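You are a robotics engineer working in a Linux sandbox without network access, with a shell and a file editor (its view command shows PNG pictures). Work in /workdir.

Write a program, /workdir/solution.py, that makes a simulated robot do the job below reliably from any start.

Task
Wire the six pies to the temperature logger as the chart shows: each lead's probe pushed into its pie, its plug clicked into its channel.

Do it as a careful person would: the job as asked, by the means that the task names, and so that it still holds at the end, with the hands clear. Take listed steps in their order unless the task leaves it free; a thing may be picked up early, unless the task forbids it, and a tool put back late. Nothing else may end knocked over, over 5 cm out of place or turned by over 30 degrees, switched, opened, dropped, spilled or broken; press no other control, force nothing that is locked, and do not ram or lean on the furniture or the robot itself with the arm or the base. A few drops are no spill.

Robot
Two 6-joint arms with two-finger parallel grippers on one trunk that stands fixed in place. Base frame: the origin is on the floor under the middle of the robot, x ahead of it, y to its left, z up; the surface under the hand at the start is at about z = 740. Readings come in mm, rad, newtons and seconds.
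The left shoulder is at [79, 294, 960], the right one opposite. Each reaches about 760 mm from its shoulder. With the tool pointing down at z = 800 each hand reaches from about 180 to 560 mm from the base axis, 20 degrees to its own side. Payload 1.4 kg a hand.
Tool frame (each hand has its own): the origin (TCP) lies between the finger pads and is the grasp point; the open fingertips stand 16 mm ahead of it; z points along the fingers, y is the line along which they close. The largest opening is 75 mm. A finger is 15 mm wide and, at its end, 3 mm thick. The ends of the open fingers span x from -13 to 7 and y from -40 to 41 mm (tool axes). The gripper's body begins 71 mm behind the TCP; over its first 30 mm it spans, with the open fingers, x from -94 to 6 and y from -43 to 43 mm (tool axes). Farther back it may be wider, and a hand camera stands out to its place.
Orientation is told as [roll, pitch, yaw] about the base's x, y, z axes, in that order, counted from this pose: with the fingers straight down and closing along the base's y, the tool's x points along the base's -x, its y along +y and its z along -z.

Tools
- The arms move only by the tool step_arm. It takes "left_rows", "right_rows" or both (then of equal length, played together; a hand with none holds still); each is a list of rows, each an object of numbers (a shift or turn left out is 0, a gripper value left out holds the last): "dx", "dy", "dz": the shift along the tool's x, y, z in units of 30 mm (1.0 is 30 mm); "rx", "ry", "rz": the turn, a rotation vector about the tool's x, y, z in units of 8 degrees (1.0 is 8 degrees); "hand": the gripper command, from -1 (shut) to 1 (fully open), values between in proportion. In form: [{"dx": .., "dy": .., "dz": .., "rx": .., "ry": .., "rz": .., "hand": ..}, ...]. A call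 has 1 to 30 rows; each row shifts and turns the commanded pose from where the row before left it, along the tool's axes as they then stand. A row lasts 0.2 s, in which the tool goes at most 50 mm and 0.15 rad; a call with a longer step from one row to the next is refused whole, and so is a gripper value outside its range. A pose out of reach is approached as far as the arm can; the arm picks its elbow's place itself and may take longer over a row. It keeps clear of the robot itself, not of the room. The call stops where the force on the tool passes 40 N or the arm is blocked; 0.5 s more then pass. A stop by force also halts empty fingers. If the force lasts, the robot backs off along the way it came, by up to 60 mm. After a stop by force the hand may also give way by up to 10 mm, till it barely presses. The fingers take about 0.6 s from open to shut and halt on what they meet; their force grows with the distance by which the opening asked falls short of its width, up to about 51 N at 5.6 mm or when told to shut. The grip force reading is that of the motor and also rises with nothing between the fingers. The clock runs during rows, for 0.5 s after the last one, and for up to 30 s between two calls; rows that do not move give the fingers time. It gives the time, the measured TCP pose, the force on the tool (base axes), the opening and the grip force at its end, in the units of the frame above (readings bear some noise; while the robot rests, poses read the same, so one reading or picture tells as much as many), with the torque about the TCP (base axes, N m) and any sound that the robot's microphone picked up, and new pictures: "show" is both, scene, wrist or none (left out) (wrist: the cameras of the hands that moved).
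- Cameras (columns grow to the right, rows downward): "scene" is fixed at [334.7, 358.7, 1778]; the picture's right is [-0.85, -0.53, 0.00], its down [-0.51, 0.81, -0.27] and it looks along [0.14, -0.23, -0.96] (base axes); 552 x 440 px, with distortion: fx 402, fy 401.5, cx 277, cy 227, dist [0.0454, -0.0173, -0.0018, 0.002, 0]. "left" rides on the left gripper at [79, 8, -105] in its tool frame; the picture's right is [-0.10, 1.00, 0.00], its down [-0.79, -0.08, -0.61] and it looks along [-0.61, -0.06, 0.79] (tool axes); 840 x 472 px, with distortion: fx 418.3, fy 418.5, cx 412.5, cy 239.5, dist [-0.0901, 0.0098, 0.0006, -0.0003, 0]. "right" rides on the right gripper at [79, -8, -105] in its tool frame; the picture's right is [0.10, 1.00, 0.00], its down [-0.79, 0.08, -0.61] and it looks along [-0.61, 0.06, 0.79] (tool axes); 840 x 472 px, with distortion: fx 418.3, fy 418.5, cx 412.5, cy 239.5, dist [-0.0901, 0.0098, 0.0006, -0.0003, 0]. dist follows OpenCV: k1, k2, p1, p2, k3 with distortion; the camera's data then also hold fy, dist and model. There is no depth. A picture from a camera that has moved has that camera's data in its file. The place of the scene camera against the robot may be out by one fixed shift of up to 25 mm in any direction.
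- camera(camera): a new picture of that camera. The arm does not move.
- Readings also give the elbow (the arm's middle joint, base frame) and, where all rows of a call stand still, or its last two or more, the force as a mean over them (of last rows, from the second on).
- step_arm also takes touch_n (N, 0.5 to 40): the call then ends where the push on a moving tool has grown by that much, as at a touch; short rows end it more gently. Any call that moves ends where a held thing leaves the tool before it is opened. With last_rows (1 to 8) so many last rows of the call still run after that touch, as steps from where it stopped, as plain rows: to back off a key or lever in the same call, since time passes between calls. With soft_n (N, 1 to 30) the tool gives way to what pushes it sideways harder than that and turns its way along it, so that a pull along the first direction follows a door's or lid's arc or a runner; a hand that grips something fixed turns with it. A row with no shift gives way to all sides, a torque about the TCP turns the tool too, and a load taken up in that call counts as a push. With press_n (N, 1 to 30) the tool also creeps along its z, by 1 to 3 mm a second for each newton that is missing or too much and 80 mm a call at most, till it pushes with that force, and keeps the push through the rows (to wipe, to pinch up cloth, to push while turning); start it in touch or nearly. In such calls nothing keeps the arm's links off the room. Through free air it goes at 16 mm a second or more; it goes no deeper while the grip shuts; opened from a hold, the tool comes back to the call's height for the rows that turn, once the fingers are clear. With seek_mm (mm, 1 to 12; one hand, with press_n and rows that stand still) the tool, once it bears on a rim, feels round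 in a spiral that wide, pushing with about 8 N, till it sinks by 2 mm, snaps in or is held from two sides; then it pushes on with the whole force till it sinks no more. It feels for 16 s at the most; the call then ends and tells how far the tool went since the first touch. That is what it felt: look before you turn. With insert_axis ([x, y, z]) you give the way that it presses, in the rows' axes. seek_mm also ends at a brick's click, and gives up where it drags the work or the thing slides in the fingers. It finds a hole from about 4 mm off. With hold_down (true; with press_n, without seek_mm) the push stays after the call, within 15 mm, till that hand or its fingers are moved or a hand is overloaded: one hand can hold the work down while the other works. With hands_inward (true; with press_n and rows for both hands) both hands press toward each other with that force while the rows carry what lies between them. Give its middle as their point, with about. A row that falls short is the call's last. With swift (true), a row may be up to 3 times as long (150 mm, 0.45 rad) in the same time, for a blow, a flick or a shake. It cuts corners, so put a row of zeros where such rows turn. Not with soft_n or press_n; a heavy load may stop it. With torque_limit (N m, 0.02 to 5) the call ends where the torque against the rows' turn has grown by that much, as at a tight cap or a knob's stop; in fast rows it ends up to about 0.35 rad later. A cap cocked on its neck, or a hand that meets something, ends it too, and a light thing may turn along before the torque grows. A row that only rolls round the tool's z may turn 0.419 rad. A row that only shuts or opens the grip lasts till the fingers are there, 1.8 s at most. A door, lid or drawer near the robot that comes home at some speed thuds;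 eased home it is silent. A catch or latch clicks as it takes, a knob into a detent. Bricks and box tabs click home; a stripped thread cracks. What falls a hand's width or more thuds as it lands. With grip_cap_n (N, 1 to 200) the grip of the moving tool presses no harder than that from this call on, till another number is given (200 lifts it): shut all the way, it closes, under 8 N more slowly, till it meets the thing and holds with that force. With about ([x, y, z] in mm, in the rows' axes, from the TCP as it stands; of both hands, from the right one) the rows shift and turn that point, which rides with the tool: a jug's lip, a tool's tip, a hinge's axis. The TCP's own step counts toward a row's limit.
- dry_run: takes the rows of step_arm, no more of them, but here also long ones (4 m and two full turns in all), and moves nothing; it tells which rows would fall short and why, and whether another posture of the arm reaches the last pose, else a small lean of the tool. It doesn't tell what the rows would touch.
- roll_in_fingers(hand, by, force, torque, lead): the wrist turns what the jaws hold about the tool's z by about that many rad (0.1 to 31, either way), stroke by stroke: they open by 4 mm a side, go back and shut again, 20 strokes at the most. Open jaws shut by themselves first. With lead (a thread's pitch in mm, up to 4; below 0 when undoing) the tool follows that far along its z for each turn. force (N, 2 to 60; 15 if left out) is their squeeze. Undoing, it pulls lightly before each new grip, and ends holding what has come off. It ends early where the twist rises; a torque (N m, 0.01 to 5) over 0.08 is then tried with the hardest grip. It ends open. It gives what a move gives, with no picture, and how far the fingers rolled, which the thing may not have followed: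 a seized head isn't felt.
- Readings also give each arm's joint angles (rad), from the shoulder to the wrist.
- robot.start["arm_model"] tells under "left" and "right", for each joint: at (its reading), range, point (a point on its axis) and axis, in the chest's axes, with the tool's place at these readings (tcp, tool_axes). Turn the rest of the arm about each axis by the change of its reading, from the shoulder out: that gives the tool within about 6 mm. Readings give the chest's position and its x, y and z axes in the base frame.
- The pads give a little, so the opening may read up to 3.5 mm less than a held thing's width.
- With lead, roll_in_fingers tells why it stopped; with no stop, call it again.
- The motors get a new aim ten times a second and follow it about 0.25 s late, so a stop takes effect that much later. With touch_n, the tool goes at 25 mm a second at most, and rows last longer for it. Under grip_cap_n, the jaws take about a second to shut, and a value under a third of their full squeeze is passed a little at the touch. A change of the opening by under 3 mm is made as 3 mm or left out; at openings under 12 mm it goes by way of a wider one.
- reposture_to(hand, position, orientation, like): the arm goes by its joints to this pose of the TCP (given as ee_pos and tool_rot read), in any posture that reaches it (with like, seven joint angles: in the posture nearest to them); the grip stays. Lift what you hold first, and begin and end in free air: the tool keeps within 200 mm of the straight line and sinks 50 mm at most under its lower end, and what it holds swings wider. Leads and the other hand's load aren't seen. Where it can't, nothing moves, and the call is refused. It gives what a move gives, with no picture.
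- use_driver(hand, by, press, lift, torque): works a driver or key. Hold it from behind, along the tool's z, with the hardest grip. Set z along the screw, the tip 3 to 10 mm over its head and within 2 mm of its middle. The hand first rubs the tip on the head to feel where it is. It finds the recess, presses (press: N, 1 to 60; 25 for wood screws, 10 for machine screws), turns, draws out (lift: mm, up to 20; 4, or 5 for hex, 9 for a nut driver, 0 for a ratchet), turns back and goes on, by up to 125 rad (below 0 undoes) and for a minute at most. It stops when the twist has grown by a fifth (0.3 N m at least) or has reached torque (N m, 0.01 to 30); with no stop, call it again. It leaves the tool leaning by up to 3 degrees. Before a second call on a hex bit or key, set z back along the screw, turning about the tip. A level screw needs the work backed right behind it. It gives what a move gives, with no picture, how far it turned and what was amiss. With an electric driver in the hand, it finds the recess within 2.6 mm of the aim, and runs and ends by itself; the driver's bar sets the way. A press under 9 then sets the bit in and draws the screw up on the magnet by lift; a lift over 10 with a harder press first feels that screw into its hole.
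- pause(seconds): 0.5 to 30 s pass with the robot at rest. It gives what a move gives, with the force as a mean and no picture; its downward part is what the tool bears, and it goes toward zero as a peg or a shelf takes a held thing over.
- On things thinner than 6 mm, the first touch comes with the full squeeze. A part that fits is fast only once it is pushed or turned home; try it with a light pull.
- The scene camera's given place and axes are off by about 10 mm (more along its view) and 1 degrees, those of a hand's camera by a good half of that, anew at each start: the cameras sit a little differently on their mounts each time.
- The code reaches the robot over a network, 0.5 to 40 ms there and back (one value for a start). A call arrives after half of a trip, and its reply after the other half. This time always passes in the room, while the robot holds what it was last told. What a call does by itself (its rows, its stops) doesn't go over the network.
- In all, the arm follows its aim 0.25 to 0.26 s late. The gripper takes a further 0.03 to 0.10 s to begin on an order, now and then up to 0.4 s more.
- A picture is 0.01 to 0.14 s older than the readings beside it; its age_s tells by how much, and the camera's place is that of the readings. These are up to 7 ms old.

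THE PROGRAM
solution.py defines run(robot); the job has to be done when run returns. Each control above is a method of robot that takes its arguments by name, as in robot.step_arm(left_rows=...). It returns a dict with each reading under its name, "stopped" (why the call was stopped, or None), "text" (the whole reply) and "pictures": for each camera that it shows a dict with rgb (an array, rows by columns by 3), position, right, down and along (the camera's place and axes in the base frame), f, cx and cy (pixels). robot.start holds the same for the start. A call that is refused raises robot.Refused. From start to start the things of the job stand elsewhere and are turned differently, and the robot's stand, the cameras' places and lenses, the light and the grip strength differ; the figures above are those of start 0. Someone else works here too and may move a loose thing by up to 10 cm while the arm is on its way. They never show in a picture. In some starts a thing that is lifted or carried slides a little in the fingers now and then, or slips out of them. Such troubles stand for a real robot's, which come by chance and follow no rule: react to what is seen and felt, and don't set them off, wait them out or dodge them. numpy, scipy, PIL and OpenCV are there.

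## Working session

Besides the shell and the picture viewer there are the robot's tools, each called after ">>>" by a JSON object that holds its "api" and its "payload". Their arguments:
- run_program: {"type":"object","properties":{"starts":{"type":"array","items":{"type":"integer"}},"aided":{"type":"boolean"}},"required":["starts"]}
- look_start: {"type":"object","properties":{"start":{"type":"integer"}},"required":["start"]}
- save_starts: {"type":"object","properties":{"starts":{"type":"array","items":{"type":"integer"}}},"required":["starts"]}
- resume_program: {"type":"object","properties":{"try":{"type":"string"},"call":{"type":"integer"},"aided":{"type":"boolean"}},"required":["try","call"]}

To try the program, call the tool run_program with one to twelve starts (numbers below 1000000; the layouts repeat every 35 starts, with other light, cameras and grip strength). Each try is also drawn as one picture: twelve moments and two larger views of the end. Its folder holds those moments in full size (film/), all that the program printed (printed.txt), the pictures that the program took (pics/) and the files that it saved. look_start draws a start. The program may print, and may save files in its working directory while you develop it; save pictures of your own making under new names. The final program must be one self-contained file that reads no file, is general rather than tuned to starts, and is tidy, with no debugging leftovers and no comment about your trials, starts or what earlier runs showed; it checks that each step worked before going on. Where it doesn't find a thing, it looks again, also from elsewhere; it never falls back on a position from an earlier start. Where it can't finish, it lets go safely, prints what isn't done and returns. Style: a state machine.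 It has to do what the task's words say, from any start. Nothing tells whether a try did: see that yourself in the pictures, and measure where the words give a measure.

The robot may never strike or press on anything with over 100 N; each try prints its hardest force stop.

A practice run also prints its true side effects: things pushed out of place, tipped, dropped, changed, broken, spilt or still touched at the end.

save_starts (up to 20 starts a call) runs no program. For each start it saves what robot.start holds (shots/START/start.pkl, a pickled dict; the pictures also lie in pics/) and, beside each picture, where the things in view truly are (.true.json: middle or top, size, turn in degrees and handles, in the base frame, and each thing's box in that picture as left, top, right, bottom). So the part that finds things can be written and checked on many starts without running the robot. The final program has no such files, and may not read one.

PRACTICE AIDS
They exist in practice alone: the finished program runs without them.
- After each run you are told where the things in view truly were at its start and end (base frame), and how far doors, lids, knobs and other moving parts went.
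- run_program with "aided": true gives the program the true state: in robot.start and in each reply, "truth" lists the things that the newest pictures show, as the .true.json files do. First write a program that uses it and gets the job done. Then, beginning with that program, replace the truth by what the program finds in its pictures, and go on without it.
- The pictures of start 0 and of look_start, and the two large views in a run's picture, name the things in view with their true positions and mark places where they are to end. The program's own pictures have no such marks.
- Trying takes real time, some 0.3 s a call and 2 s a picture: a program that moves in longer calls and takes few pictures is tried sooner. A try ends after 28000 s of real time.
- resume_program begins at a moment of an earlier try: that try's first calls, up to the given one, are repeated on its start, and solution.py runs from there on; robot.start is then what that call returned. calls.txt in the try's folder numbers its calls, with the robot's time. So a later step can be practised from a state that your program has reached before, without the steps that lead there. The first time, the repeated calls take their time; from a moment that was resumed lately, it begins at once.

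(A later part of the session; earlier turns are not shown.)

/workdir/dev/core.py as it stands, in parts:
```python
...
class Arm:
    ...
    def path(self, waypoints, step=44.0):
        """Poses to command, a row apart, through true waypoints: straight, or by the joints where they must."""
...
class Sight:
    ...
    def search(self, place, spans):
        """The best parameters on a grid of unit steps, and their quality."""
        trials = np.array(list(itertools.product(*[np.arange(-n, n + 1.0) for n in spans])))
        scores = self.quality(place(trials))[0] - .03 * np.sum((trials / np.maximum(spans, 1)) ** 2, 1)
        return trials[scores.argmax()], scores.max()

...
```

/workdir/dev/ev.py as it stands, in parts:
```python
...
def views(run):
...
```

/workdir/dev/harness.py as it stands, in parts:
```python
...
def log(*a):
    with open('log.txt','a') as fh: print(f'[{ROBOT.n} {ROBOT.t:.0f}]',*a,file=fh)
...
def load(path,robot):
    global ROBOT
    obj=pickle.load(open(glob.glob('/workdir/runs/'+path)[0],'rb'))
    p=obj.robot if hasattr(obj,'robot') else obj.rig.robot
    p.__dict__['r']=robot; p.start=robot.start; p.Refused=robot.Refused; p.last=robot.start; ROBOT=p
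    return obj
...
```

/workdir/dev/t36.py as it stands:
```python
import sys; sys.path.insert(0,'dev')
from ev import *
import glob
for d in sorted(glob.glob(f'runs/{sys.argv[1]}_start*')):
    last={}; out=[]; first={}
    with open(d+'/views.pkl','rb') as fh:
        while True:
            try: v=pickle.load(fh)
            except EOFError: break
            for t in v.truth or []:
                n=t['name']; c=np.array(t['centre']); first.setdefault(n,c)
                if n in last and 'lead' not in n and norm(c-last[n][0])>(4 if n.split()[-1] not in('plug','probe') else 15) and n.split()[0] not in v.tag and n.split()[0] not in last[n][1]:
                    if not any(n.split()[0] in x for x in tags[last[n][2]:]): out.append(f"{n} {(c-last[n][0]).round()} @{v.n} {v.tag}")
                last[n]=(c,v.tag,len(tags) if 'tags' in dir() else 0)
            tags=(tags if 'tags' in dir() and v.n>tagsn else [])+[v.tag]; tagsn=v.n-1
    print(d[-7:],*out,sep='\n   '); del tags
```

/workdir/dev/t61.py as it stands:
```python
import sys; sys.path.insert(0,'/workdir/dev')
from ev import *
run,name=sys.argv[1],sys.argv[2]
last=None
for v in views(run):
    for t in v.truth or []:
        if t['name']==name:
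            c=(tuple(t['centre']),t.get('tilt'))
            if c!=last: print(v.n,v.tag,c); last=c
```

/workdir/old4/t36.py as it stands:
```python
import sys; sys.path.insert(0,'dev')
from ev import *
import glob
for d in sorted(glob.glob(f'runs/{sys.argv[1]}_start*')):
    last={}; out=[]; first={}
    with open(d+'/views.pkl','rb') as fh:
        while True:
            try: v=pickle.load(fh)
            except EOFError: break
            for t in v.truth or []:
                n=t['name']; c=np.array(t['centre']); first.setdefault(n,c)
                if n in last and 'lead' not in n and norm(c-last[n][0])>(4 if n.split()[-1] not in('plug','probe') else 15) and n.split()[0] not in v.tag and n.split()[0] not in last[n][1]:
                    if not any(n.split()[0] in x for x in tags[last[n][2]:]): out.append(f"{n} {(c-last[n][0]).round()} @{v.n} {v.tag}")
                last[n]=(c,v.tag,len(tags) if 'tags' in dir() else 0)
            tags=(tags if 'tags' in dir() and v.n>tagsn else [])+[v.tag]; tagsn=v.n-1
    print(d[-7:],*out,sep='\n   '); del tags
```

```bash
cd /workdir; python3 dev/t61.py 046_start497 "black probe" | tail -12; grep -n "make_room\|MOVED" runs/046_*/log.txt | cut -c1-150; awk '/\[34[6-9] |\[3[5-9][0-9] |\[4[0-3][0-9] /' runs/046_start497/log.txt | grep "ends white |\|STATE" | cut -c1-220; python3 dev/t36.py 046
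```

```text
107 black_probe_enter ((434.0, 69.0, 845.0), 1)
111 black_probe_enter ((437.0, 74.0, 830.0), 1)
115 black_probe_enter ((435.0, 68.0, 823.0), 1)
141 black_probe_release ((436.0, 69.0, 798.0), 0)
181 black_plug_hover ((442.0, 79.0, 798.0), 1)
183 black_plug_enter ((443.0, 82.0, 798.0), 1)
187 black_plug_enter ((443.0, 84.0, 798.0), 1)
203 black_plug_enter ((443.0, 85.0, 798.0), 1)
329 white_probe_recover ((443.0, 86.0, 798.0), 1)
405 white_probe_retreat ((436.0, 126.0, 798.0), 1)
496 white_plug_enter ((436.0, 126.0, 798.0), 0)
776 green_probe_retreat ((440.0, 103.0, 798.0), 1)
runs/046_start491/log.txt:841:[1040 946] MOVED tin [-11.5  21.3   0. ] []
runs/046_start493/log.txt:302:[394 372] MOVED tin [-16.7 -17.2  -5.1] [0, 2, 3, 4]
runs/046_start493/log.txt:304:[396 374] MOVED logger [-15.4   0.5  -8.9] [0, 2, 3, 4, 5]
runs/046_start494/log.txt:511:[637 582] MOVED logger [-11.9  -2.2   6.5] [2, 4]
runs/046_start497/log.txt:261:[353 319] MOVED tin [ 5.7 12.6  9. ] [0, 3, 4, 5]
runs/046_start497/log.txt:284:[384 405] STATE white_probe_make_room cpu82
runs/046_start497/log.txt:603:[755 824] STATE green_probe_make_room cpu166
runs/046_start497/log.txt:612:[776 845] MOVED tin [ 0.1  5.5 -3.3] [0, 3, 4, 5]
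runs/046_start512/log.txt:1006:[1211 1112] STATE black_plug_make_room cpu85
runs/046_start522/log.txt:784:[938 877] STATE red_plug_make_room cpu45
runs/046_start522/log.txt:806:[975 919] STATE red_plug_make_room cpu47
[346 310] STATE white_probe_retreat cpu16
[356 323] STATE choose cpu16 [374.0, -8.0, 820.0] 1
[356 323] STATE white_probe_seek cpu16
[358 324] ends white | plug [ 427.  -162.   745.9] 87 q0.69 s1.10 l0.55 f1.00 True
[360 326] ends white | plug [ 426.9 -162.1  745.9] 89 q0.67 s1.11 l0.47 f1.00 True
[362 327] ends white | plug [ 427.1 -160.5  745.9] 88 q0.65 s1.08 l0.50 f1.00 True
[364 329] ends white | plug [ 424.4 -161.   747.6] 92 q0.70 s1.13 l0.47 f1.00 True
[366 337] ends white | plug [ 424.1 -158.4  747. ] 89 q0.68 s1.15 l0.69 f1.00 True
[368 345] ends white | plug [ 425.8 -161.3  746.8] 90 q0.66 s1.10 l0.54 f1.00 True
[370 352] ends white | plug [ 421.6 -160.8  746.1] 88 q0.74 s1.21 l0.70 f1.00 True
[374 364] ends white | plug [ 422.3 -162.4  745.9] 85 q0.60 s1.00 l0.41 f1.00 True
[376 370] ends white | plug [ 425.8 -158.8  746.3] 89 q0.65 s0.94 l0.33 f1.00 True
[380 388] ends white | probe [437.2 -27.1 769.4] 174 q0.39 s0.88 l0.28 f0.59 False | probe [420.1 -54.1 770. ] -110 q0.35 s0.60 l0.17 f0.53 False
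[382 397] ends white | probe [449.8 -11.  750.1] 15 q0.37 s0.54 l0.15 f0.88 False | probe [371.2 -31.4 758.7] -167 q0.33 s0.51 l0.15 f0.99 False
[384 405] STATE white_probe_make_room cpu82
[399 422] STATE white_probe_retreat cpu82
[408 434] STATE choose cpu82 [364.0, 35.0, 820.0] 1
[408 434] STATE white_probe_seek cpu82
[410 436] ends white | plug [ 407.7 -119.7  745.9] 89 q0.68 s1.06 l0.51 f1.00 True
[412 437] ends white | plug [ 406.3 -118.4  745.9] 89 q0.69 s1.11 l0.54 f1.00 True
[414 439] ends white | plug [ 406.9 -118.3  745.9] 89 q0.64 s1.03 l0.43 f1.00 True
[416 440] ends white | plug [ 403.  -118.8  748.9] 91 q0.52 s0.96 l0.48 f1.00 True
[418 449] ends white | plug [568.2  -1.6 747.5] 111 q0.37 s0.52 l0.24 f0.65 False
[420 458] ends white | plug [527.  -19.7 748.6] 103 q0.42 s0.80 l0.31 f0.65 False | plug [532.3 -27.5 759.7] 2 q0.38 s0.75 l0.28 f0.65 False
[422 467] ends white | plug [ 406.  -119.4  747.3] 82 q0.40 s0.85 l0.28 f0.97 False
[424 473] ends white | plug [ 405.2 -115.1  748.6] 88 q0.55 s0.90 l0.27 f1.00 True
[426 477] ends white | plug [ 404.2 -116.9  745.9] 82 q0.51 s0.97 l0.40 f1.00 True | probe [522.2  -9.7 773.9] -119 q0.34 s0.60 l0.22 f0.65 False
[434 505] ends white | plug [ 403.4 -116.2  749.3] 102 q0.65 s1.06 l0.10 f1.00 True
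[438 523] STATE white_probe_recover cpu153 [364.0, 35.0, 820.0] 1
tart491
   blue probe [-8. 19.  0.] @949 red_probe_release
   green probe [-9. 21.  0.] @949 red_probe_release
   black probe [-10.  20.   0.] @949 red_probe_release
   white probe [-11.  21.   0.] @949 red_probe_release
   purple probe [-11.  20.   0.] @957 red_plug_seek
tart492
tart493
   black probe [-18. -20.   0.] @373 white_probe_release
tart494
   green plug [ 1. -3. 16.] @395 white_plug_unhook
   green plug [-71.  27.  -1.] @424 white_plug_unhook
   green plug [  1.   1. -15.] @448 white_plug_release
   black plug [-18.  -4.   0.] @619 green_plug_swing
   red probe [20. -3.  1.] @771 blue_probe_lift
   red plug [16. -1.  3.] @771 blue_probe_lift
   red probe [  75. -129.   17.] @774 blue_probe_swing
   red plug [ 27. -98.  14.] @774 blue_probe_swing
   red probe [ 23. -58. -15.] @790 blue_probe_hover
   red plug [ 33. -98.  -2.] @790 blue_probe_hover
tart497
   black probe [-7. 40.  0.] @405 white_probe_retreat
   black probe [  4. -23.   0.] @776 green_probe_retreat
   white probe [  2. -21.   0.] @776 green_probe_retreat
tart501
tart508
   purple probe [ 2. 36.  0.] @251 white_probe_swing
   purple probe [-36.  71.   0.] @269 white_probe_hover
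   purple probe [-16.  -9.  10.] @332 white_plug_lift
   purple probe [63. 47. -1.] @353 white_plug_hover
tart511
tart512
   red probe [-1. 41.  0.] @1235 black_plug_retreat
   blue probe [-1. 43.  0.] @1235 black_plug_retreat
   green probe [ 1. 41.  0.] @1235 black_plug_retreat
   white probe [ 2. 41.  0.] @1235 black_plug_retreat
   purple probe [ 1. 42.  0.] @1240 black_plug_seek
tart516
tart519
tart522
   red plug [ -5. -15.   1.] @702 blue_probe_swing
   red probe [ 33. -37.   0.] @720 blue_probe_hover
   red plug [17. -6. -3.] @720 blue_probe_hover
   red probe [  35. -119.    0.] @797 blue_plug_hover
   red plug [  38. -108.    0.] @797 blue_plug_hover
   blue probe [  1. -18.   0.] @960 red_plug_retreat
   green probe [  2. -19.   0.] @960 red_plug_retreat
   black probe [  2. -18.   0.] @960 red_plug_retreat
   white probe [  4. -19.   0.] @960 red_plug_retreat
   purple probe [  4. -18.   0.] @962 red_plug_retreat
```

```bash
cd /workdir; awk '/red_probe_swing/{f=1} f{print} /red_plug_seek/{exit}' runs/046_start491/log.txt | cut -c1-200 | grep -v "nudge\|as before\|aim"; sed -n '938,949p' runs/046_start491/trace.txt | grep -v dry_run | cut -c1-200;  awk '/white_probe_hover/{f=1} f{print} /white_plug_seek/{exit}' runs/046_start493/log.txt | cut -c1-200 | grep -v "nudge\|as before\|aim"; sed -n '360,373p' runs/046_start493/trace.txt | grep -v dry_run | cut -c1-250
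```

```text
[886 801] STATE red_probe_swing cpu53
[886 801] swings [1.0, 1.0, 0.8, 0.7, 0.7, 0.7, 0.6, 0.6, 0.6, 0.6, 0.6, 0.6, 0.6] 21 31 59
[886 801] meeting [-10. 190.  35.  20.] room 0.29
[889 807] watch [ 4.9 -0.3 10.4] swing 90.0 q0.88 seen1.00 w10.5
[893 811] watch [ 4.  -0.5 10.1] swing 63.5 q0.86 seen1.00 w11.3
[895 813] watch [ 3.6 -0.7  9.4] swing 40.0 q0.81 seen1.00 w11.3
[897 814] watch [ 3.7 -0.5  9.8] swing 31.4 q0.74 seen1.00 w11.3
[900 817] watch [ 3.9 -0.5  7.8] swing 31.5 q0.94 seen1.00 w10.3
[902 821] in hand [ 0.9 -0.4 10.3] swing 31.5 skew 0.1 farther 4.2 q0.77 gain0.33 seen0.78 w10.3 needle 1.00
[902 821] STATE red_probe_hover cpu54
[902 821] stance [-74.   0.] merit 0.72
[905 824] holes 3 {}
[907 825] match tin [0.1 4.5 0. ] 0.60 here 0.58
[907 825] stance [-74.   0.] merit 0.78
[910 827] holes 3 {}
[910 827] STATE red_probe_enter cpu54
[912 828] in hand [ 1.2 -0.2 10.4] swing 31.1 skew -0.3 farther 2.5 q0.79 gain0.06 seen0.75 w10.3 needle 1.00
[912 828] holes 3 {3: [-1.7, -0.4]}
[916 832] in hand [ 0.9 -0.2 10.3] swing 33.0 skew -0.1 farther 1.6 q0.83 gain0.06 seen0.78 w10.3 needle 1.00
[916 832] touch 0 miss -4.0 0.2 seen True depth -0.9 by reading [-2.2 -0.6 -0.9] [ 0.4 -0.6  2.6]
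[916 832] brush False 0.0
[921 839] in hand [ 3.9 -0.1 11.1] swing 27.3 skew -0.5 farther -3.2 q0.72 gain-0.03 seen0.77 w10.3 needle 1.00
[921 839] touch 1 miss 1.9 -0.4 seen True depth 2.3 by reading [ 1.7 -0.5  1.4] [ 1.6 -0.5  1.1]
[923 841] stir 5.2 [ 0.4 -0.2 -3.1] [ 2.8 -1.7  1. ]
[925 842] sink 9.5 [ 0.9 -1.6  0.6]
[927 843] caught 2.4 [2.1 1.5 0.6] [ 0.4 -2.8 -0.2]
[929 844] caught 4.3 [-1.9 -0.3  1.8] [ 7.  -1.  -1.6]
[931 845] STATE red_probe_push cpu55
[933 846] press 8 depth 9.1 [-0.6  0.7 -2.1] [ 0.9 -1.8  6. ] 3 None False
[935 847] press 12 depth 9.9 [-0.9  0.7 -2.9] [ 0.6 -0.5 12.1] 3 None False
[937 848] press 16 depth 10.7 [-2.5  0.9 -3.6] [ 0.4 -1.1 16.4] 3 None False
[939 850] press 20 depth 13.5 [-4.8  2.4 -6.8] [ 0.  -2.1 19.8] 3 None False
[941 853] press 20 depth 33.2 [-10.5  17.2 -27.5] [1.3 0.4 8.7] 17 None True
[943 855] press 4 depth 33.3 [ -7.4  15.8 -27.3] [-6.   6.1 13.9] 3 None True
[944 856] STATE red_probe_release cpu55
[949 861] STATE choose cpu55 [283.0, 164.0, 798.0] 0
[949 861] STATE red_plug_seek cpu55
939 849.5 step_arm {'left_rows': 3} [282.0, 144.6, 856.3] F[0.0, -2.1, 19.8] w10.3 g55.2 head pan, tilt: [0.26, 1.126]
941 853.4 step_arm {'left_rows': 17} [276.3, 159.4, 835.6] F[1.3, 0.4, 8.7] w10.4 g55.0 head pan, tilt: [0.26, 1.126] heard: snap
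943 854.7 step_arm {'left_rows': 4} [279.4, 158.0, 835.8] F[-6.0, 6.1, 13.9] w10.4 g54.9 head pan, tilt: [0.26, 1.126]
944 855.6 step_arm {'left_rows': 2} [279.4, 159.0, 837.2] F[1.8, 0.1, 1.2] w10.4 g55.4 head pan, tilt: [0.26, 1.126]
945 856.5 step_arm {'left_rows': 2} [278.8, 159.1, 836.5] F[-0.4, -0.2, 0.7] w22.4 g0.1 head pan, tilt: [0.26, 1.126]
946 857.4 step_arm {'left_rows': 2} [276.0, 168.8, 852.5] F[0.3, -0.2, -2.0] w22.4 g0.1 head pan, tilt: [0.26, 1.126]
947 858.9 step_arm {'left_rows': 5} [268.7, 207.2, 918.0] F[-0.6, -1.3, -2.0] w22.4 g0.1 head pan, tilt: [0.26, 1.126]
948 860.6 step_arm {'left_rows': 5} [261.4, 236.0, 1022.4] F[-3.5, -1.2, -3.8] w22.4 g0.1 head pan, tilt: [0.26, 1.126]
949 860.6 camera {'camera': 'left'}
[299 283] STATE white_probe_hover cpu15
[299 283] stance [42.1  0. ] merit 0.89
[302 284] holes 5 {0: [-0.2, -2.0], 3: [-0.1, -1.4], 4: [-0.6, -1.3], 5: [-1.1, -1.1]}
[302 284] STATE white_probe_enter cpu15
[304 286] in hand [ 5.8  0.  10.4] swing 28.2 skew 0.2 farther -0.9 q0.39 gain0.04 seen0.83 w10.8 needle 1.00
[304 286] holes 5 {0: [0.2, -1.1], 3: [-0.0, -0.7], 4: [-0.5, -0.9], 5: [-1.0, -0.9]}
[308 289] in hand [ 9.5  0.  11.4] swing 26.2 skew 0.1 farther 0.1 q0.44 gain0.13 seen0.88 w10.8 needle 1.00
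[308 289] touch 0 miss -7.3 0.1 seen True depth -0.7 by reading [-6.3  0.5 -0.7] [-0.2  0.6  4.3]
[308 289] brush False 0.0
[313 297] in hand [ 6.7  0.  10.7] swing 27.2 skew 0.4 farther -1.8 q0.46 gain0.09 seen0.82 w10.8 needle 1.00
[313 297] touch 1 miss -0.3 2.2 seen True depth 0.1 by reading [ 0.5  0.8 -0.6] [-1.1 -1.4  6.4]
[315 299] stir -0.0 [-1.1  1.5  0.1] [ 0.5 -1.2  5. ]
[319 303] in hand [ 5.7  0.3 10.4] swing 28.8 skew -0.1 farther 0.8 q0.42 gain0.07 seen0.82 w10.8 needle 1.00
[319 303] touch 2 miss -0.2 -2.9 seen True depth 0.0 by reading [ 1.  -2.6 -0.7] [-1.1 -0.9  5.4]
[323 306] in hand [ 6.4  0.1 10.6] swing 24.6 skew 0.4 farther -1.6 q0.42 gain0.01 seen0.82 w10.8 needle 1.00
[323 306] touch 3 miss 0.6 2.0 seen True depth 0.2 by reading [ 1.8 -0.1 -0.5] [-2.   1.1  6. ]
[325 309] stir -0.0 [1.8 0.2 0.1] [ 0.2 -1.1  6.3]
[329 312] in hand [ 6.3  0.1 10.6] swing 25.7 skew 0.3 farther -3.5 q0.40 gain0.00 seen0.82 w10.8 needle 1.00
[329 312] touch 4 miss 1.6 -2.1 seen True depth -0.1 by reading [ 2.2 -1.2 -0.8] [-1.6 -1.1  6.9]
[331 315] stir -0.3 [ 4.3 -2.7  0.2] [2.8 0.4 5.7]
[335 319] in hand [ 6.3  0.1 10.5] swing 26.1 skew 0.3 farther -3.5 q0.40 gain-0.00 seen0.82 w10.8 needle 1.00
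[335 319] holes 5 {0: [-2.1, -2.3], 3: [-1.6, -1.9], 4: [-1.9, -1.5]}
[335 319] touch 5 miss 2.5 -0.4 seen True depth 0.5 by reading [ 3.6 -1.2 -0.2] [-1.6 -0.6  7.4]
[337 321] stir 0.1 [0.9 0.9 0. ] [ 0.4 -0.4  7.9]
[341 325] in hand [ 6.9  0.1 10.7] swing 25.5 skew 0.3 farther -2.2 q0.40 gain0.03 seen0.82 w10.8 needle 1.00
[341 325] holes 5 {0: [-1.4, -2.2], 3: [-1.1, -1.7], 4: [-1.5, -1.5]}
[341 325] touch 6 miss 4.5 -0.6 seen True depth 0.3 by reading [ 5.6 -0.9 -0.3] [-1.9 -0.3  6.9]
[343 327] stir 0.1 [ 0.9  1.1 -0.2] [-0.2 -0.1  5.7]
[347 331] in hand [ 8.1  0.  11.1] swing 23.1 skew 0.6 farther -5.2 q0.43 gain0.03 seen0.83 w10.8 needle 1.00
[347 331] touch 7 miss 1.9 0.8 seen True depth 6.6 by reading [-3.2 -0.8  5.9] [-0.7  0.1  2.1]
[349 332] sink 7.3 [-3.8 -5.1 11.8]
[351 333] caught 0.9 [-0.2  1.   0.6] [-1.7 -5.1  6.1]
[353 334] caught 4.1 [ 2.2 -2.3  0.6] [-3.8  1.1  5.3]
[355 335] STATE white_probe_push cpu16
[357 336] press 8 depth 7.0 [-0.4 -0.3 -0.7] [-4.2 -2.3 14.1] 3 None False
[359 338] press 12 depth 7.3 [-0.7 -0.8 -1. ] [-2.5 -1.9 15.3] 3 None False
[361 339] press 16 depth 8.7 [-1.7 -0.9 -2.4] [-4.  -1.  19.6] 3 None False
[363 340] press 20 depth 10.7 [-3.1 -1.4 -4.5] [-3.5 -2.7 23.5] 3 None False
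[365 342] press 20 depth 38.9 [-37.3 -22.9 -34.5] [3.3 5.  6.2] 17 None False
[367 343] press 4 depth 42.9 [-34.4 -21.6 -38.4] [-3.4 -3.3 24.9] 3 None True
[368 344] STATE white_probe_release cpu16
[370 346] RESYNC right None [-13.1 -10.5 -17.4] ['t: 346.0', "right hand out of reach, approached as far as the arm can: row 2 (row 2: the arm would meet the robot's body; short by 8.0 mm and 0.017 ra
[373 349] STATE choose cpu16 [251.0, -127.0, 798.0] 0
[373 349] STATE white_plug_seek cpu16
361 338.9 step_arm {'right_rows': 3} [275.2, -108.0, 859.0] F[-4.0, -1.0, 19.6] w10.7 g58.9
363 340.1 step_arm {'right_rows': 3} [273.8, -108.5, 856.9] F[-3.5, -2.7, 23.5] w10.7 g59.3
365 341.5 step_arm {'right_rows': 17} [239.6, -130.0, 826.9] F[3.3, 5.0, 6.2] w10.7 g59.5
367 342.9 step_arm {'right_rows': 4} [242.5, -128.7, 823.0] F[-3.4, -3.3, 24.9] w10.7 g58.7 heard: snap
368 343.9 step_arm {'right_rows': 2} [238.8, -127.7, 824.2] F[4.9, -1.1, 6.4] w10.7 g59.1
369 345.0 step_arm {'right_rows': 2} [211.2, -151.1, 810.8] F[0.0, -0.1, 1.3] w21.7 g0.1
370 346.0 step_arm {'right_rows': 4} [198.3, -161.6, 811.6] F[1.0, 1.3, -1.3] w21.7 g0.1
371 347.8 step_arm {'right_rows': 6} [194.8, -163.0, 915.9] F[0.1, 0.2, -2.4] w21.7 g0.1
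372 349.3 step_arm {'right_rows': 5} [188.0, -169.1, 1020.3] F[0.4, -2.3, -2.5] w21.7 g0.1
373 349.3 camera {'camera': 'right'}
```

```bash
cd /workdir; cat > dev/t65.py <<'E'
import sys,re,pickle,glob,numpy as np; sys.path.insert(0,'/workdir/dev')
from core import *
R=[]
for d in sorted(glob.glob('runs/04[06]_*')):
    V={}; fh=open(d+'/views.pkl','rb')
    while 1:
        try: v=pickle.load(fh)
        except EOFError: break
        if v.tag.endswith('probe_enter'):
            t=[t for t in v.truth or [] if t['name']==v.tag.split('_')[0]+' probe']
            if t: V.setdefault(v.tag[:-6],[]).append((t[0].get('tilt'),int(t[0]['centre'][2])))
    tag='';P={}
    for l in open(d+'/log.txt'):
        if 'STATE' in l: tag=l.split()[3]
        m=re.search(r'stance \[(.*?)\]',l)
        if m: st=m[1]
        m=re.search(r'in hand \[(.*?)\] swing ([\d.]+)',l)
        if m and tag.endswith('swing'): sw=m[2]
        m=re.search(r'press (\d+) depth ([-\d.]+) \[(.*?)\] \[(.*?)\]',l)
        if m and tag.endswith('probe_push'): P.setdefault(tag[:-5],[st,sw]).append((float(m[2]),m[4]))
    for k,p in P.items(): R.append((p[3][0],d[-3:],k[:5],p[0],p[1],[round(x[0]) for x in p[2:6]],V.get(k,[])[:1]+V.get(k,[])[-2:],p[3][1]))
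R.sort()
for r in R[:26]+R[-8:]: print(*r)
E
python3 dev/t65.py
```

```text
6.1 459 blue_ -44.7   0.  37.6 [5, 6, 7, 12] [(9, 840), (8, 830), (8, 824)] -0.9  0.7 12.3
7.3 493 white 42.1  0.  26.4 [7, 7, 9, 11] [(3, 840), (5, 830), (5, 823)] -2.5 -1.9 15.3
8.3 497 white 45.5  0.  32.3 [8, 8, 9, 10] [(3, 854), (6, 830), (6, 830)] -0.9  0.7 11.5
9.5 459 red_p -54.4   0.  31.1 [9, 10, 11, 13] [(1, 840), (2, 830), (2, 826)]  1.2 -0.5 10.3
9.7 455 green -31.3   0.  37.8 [9, 10, 11, 14] [(2, 843), (3, 830), (3, 829)]  0.1  0.4 10.2
9.9 491 red_p -74.   0. 31.5 [9, 10, 11, 14] [(2, 843), (2, 830), (2, 828)]  0.6 -0.5 12.1
11.6 493 purpl 62.  0. 40.1 [11, 12, 13, 19] [(2, 840), (3, 830), (3, 828)]  2.   1.  12.1
11.9 468 blue_ -21.6   0.  33.7 [11, 12, 18, 30] [(0, 842), (1, 826), (1, 827)] 0.6 0.7 9.4
12.0 489 blue_ -17.1   0.  32.1 [11, 12, 13, 23] [(2, 843), (2, 830), (2, 829)] -0.7 -1.2 12.5
12.2 477 black 51.1  0.  35.8 [11, 12, 14, 18] [(3, 842), (3, 830), (3, 829)]  1.3  0.9 12. 
13.0 491 blue_ -36.5   0.  35.9 [12, 13, 20, 30] [(2, 842), (3, 830), (2, 829)] -0.8 -0.8 12.3
13.8 516 black 34.1  0.  29.3 [13, 14, 20, 34] [(2, 844), (2, 830), (2, 822)]  0.9  0.4 11.5
14.1 493 red_p -92.8   0.  32.8 [13, 14, 15, 18] [(1, 843), (1, 830), (2, 826)] -0.9  0.6 11.8
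14.4 492 purpl 45.8  0.  33.2 [12, 14, 20, 27] [(2, 826), (2, 826)]  1.9  1.5 10.7
14.6 493 black 42.8  0.  31.1 [12, 15, 16, 19] [(0, 843), (2, 830), (2, 828)] 2.3 0.4 8.8
15.1 477 purpl 59.  0. 36.0 [14, 15, 20, 27] [(2, 842), (2, 830), (2, 826)] 1.1 1.1 8.1
15.2 493 blue_ -44.   0. 34.2 [14, 15, 16, 18] [(1, 842), (1, 842), (1, 829)] -2.5  2.6 13.5
15.7 497 blue_ -16.2   0.  27.4 [14, 16, 20, 31] [(2, 843), (2, 830), (1, 830)]  1.7 -1.  10.1
16.0 477 white 49.2  0.  25.6 [12, 16, 21, 30] [(2, 842), (2, 830), (1, 826)] 1.4 0.5 3.7
16.2 483 blue_ -33.6   0.  34.1 [12, 16, 21, 32] [(1, 843), (1, 830), (1, 829)]  2.5 -2.5  6.8
16.5 486 blue_ -32.1   0.  33.6 [14, 16, 23, 34] [(2, 842), (3, 830), (3, 825)] -0.3 -0.8  8.7
16.5 508 purpl 37.5  0.  37.2 [14, 16, 22, 33] [(2, 842), (2, 830), (2, 826)] 1.  2.  8.8
16.7 468 red_p -47.8   0.  30.1 [12, 17, 23, 31] [(0, 842), (0, 830), (0, 829)]  1.5 -1.8  5.1
16.7 489 green -44.6   0.  36.2 [12, 17, 26, 34] [(2, 843), (3, 830), (2, 827)]  0.7 -1.7  7.6
16.8 512 purpl 58.8  0.  36.0 [11, 17, 20, 28] [(0, 829), (0, 829)] 2.6 2.2 6.5
17.2 486 red_p -39.6   0.  33.1 [16, 17, 25, 36] [(1, 840), (1, 830), (1, 823)] -0.6 -1.7 10.9
32.6 487 black 43.6  0.  34.3 [24, 33, 34, 32] [(1, 848), (1, 830), (0, 828)] 0.7 0.8 9.6
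32.7 465 purpl 43.8  0.  28.4 [25, 33, 34, 32] [] 2.2 2.4 9.6
32.8 489 white 49.3  0.  30.7 [18, 33, 34, 32] [(3, 842), (3, 830), (2, 826)] 0.3 1.8 3.8
33.1 468 white 51.3  0.  33.7 [22, 33, 35, 33] [(2, 842), (2, 830), (2, 829)] 0.1 2.1 4.7
33.5 497 purpl 42.8  0.  33.5 [20, 34, 35, 32] [] 1.5 0.4 8.1
34.0 455 purpl 37.1  0.  33.9 [28, 34, 35, 33] []  0.7  0.9 13. 
35.2 467 black 38.9  0.  34.0 [22, 35, 38, 33] [(1, 845), (1, 830), (1, 829)] -0.1 -0.2  5.5
35.2 489 black 48.3  0.  36.1 [24, 35, 37, 34] [(1, 844), (1, 830), (1, 829)] 0.6 1.  9.6
```

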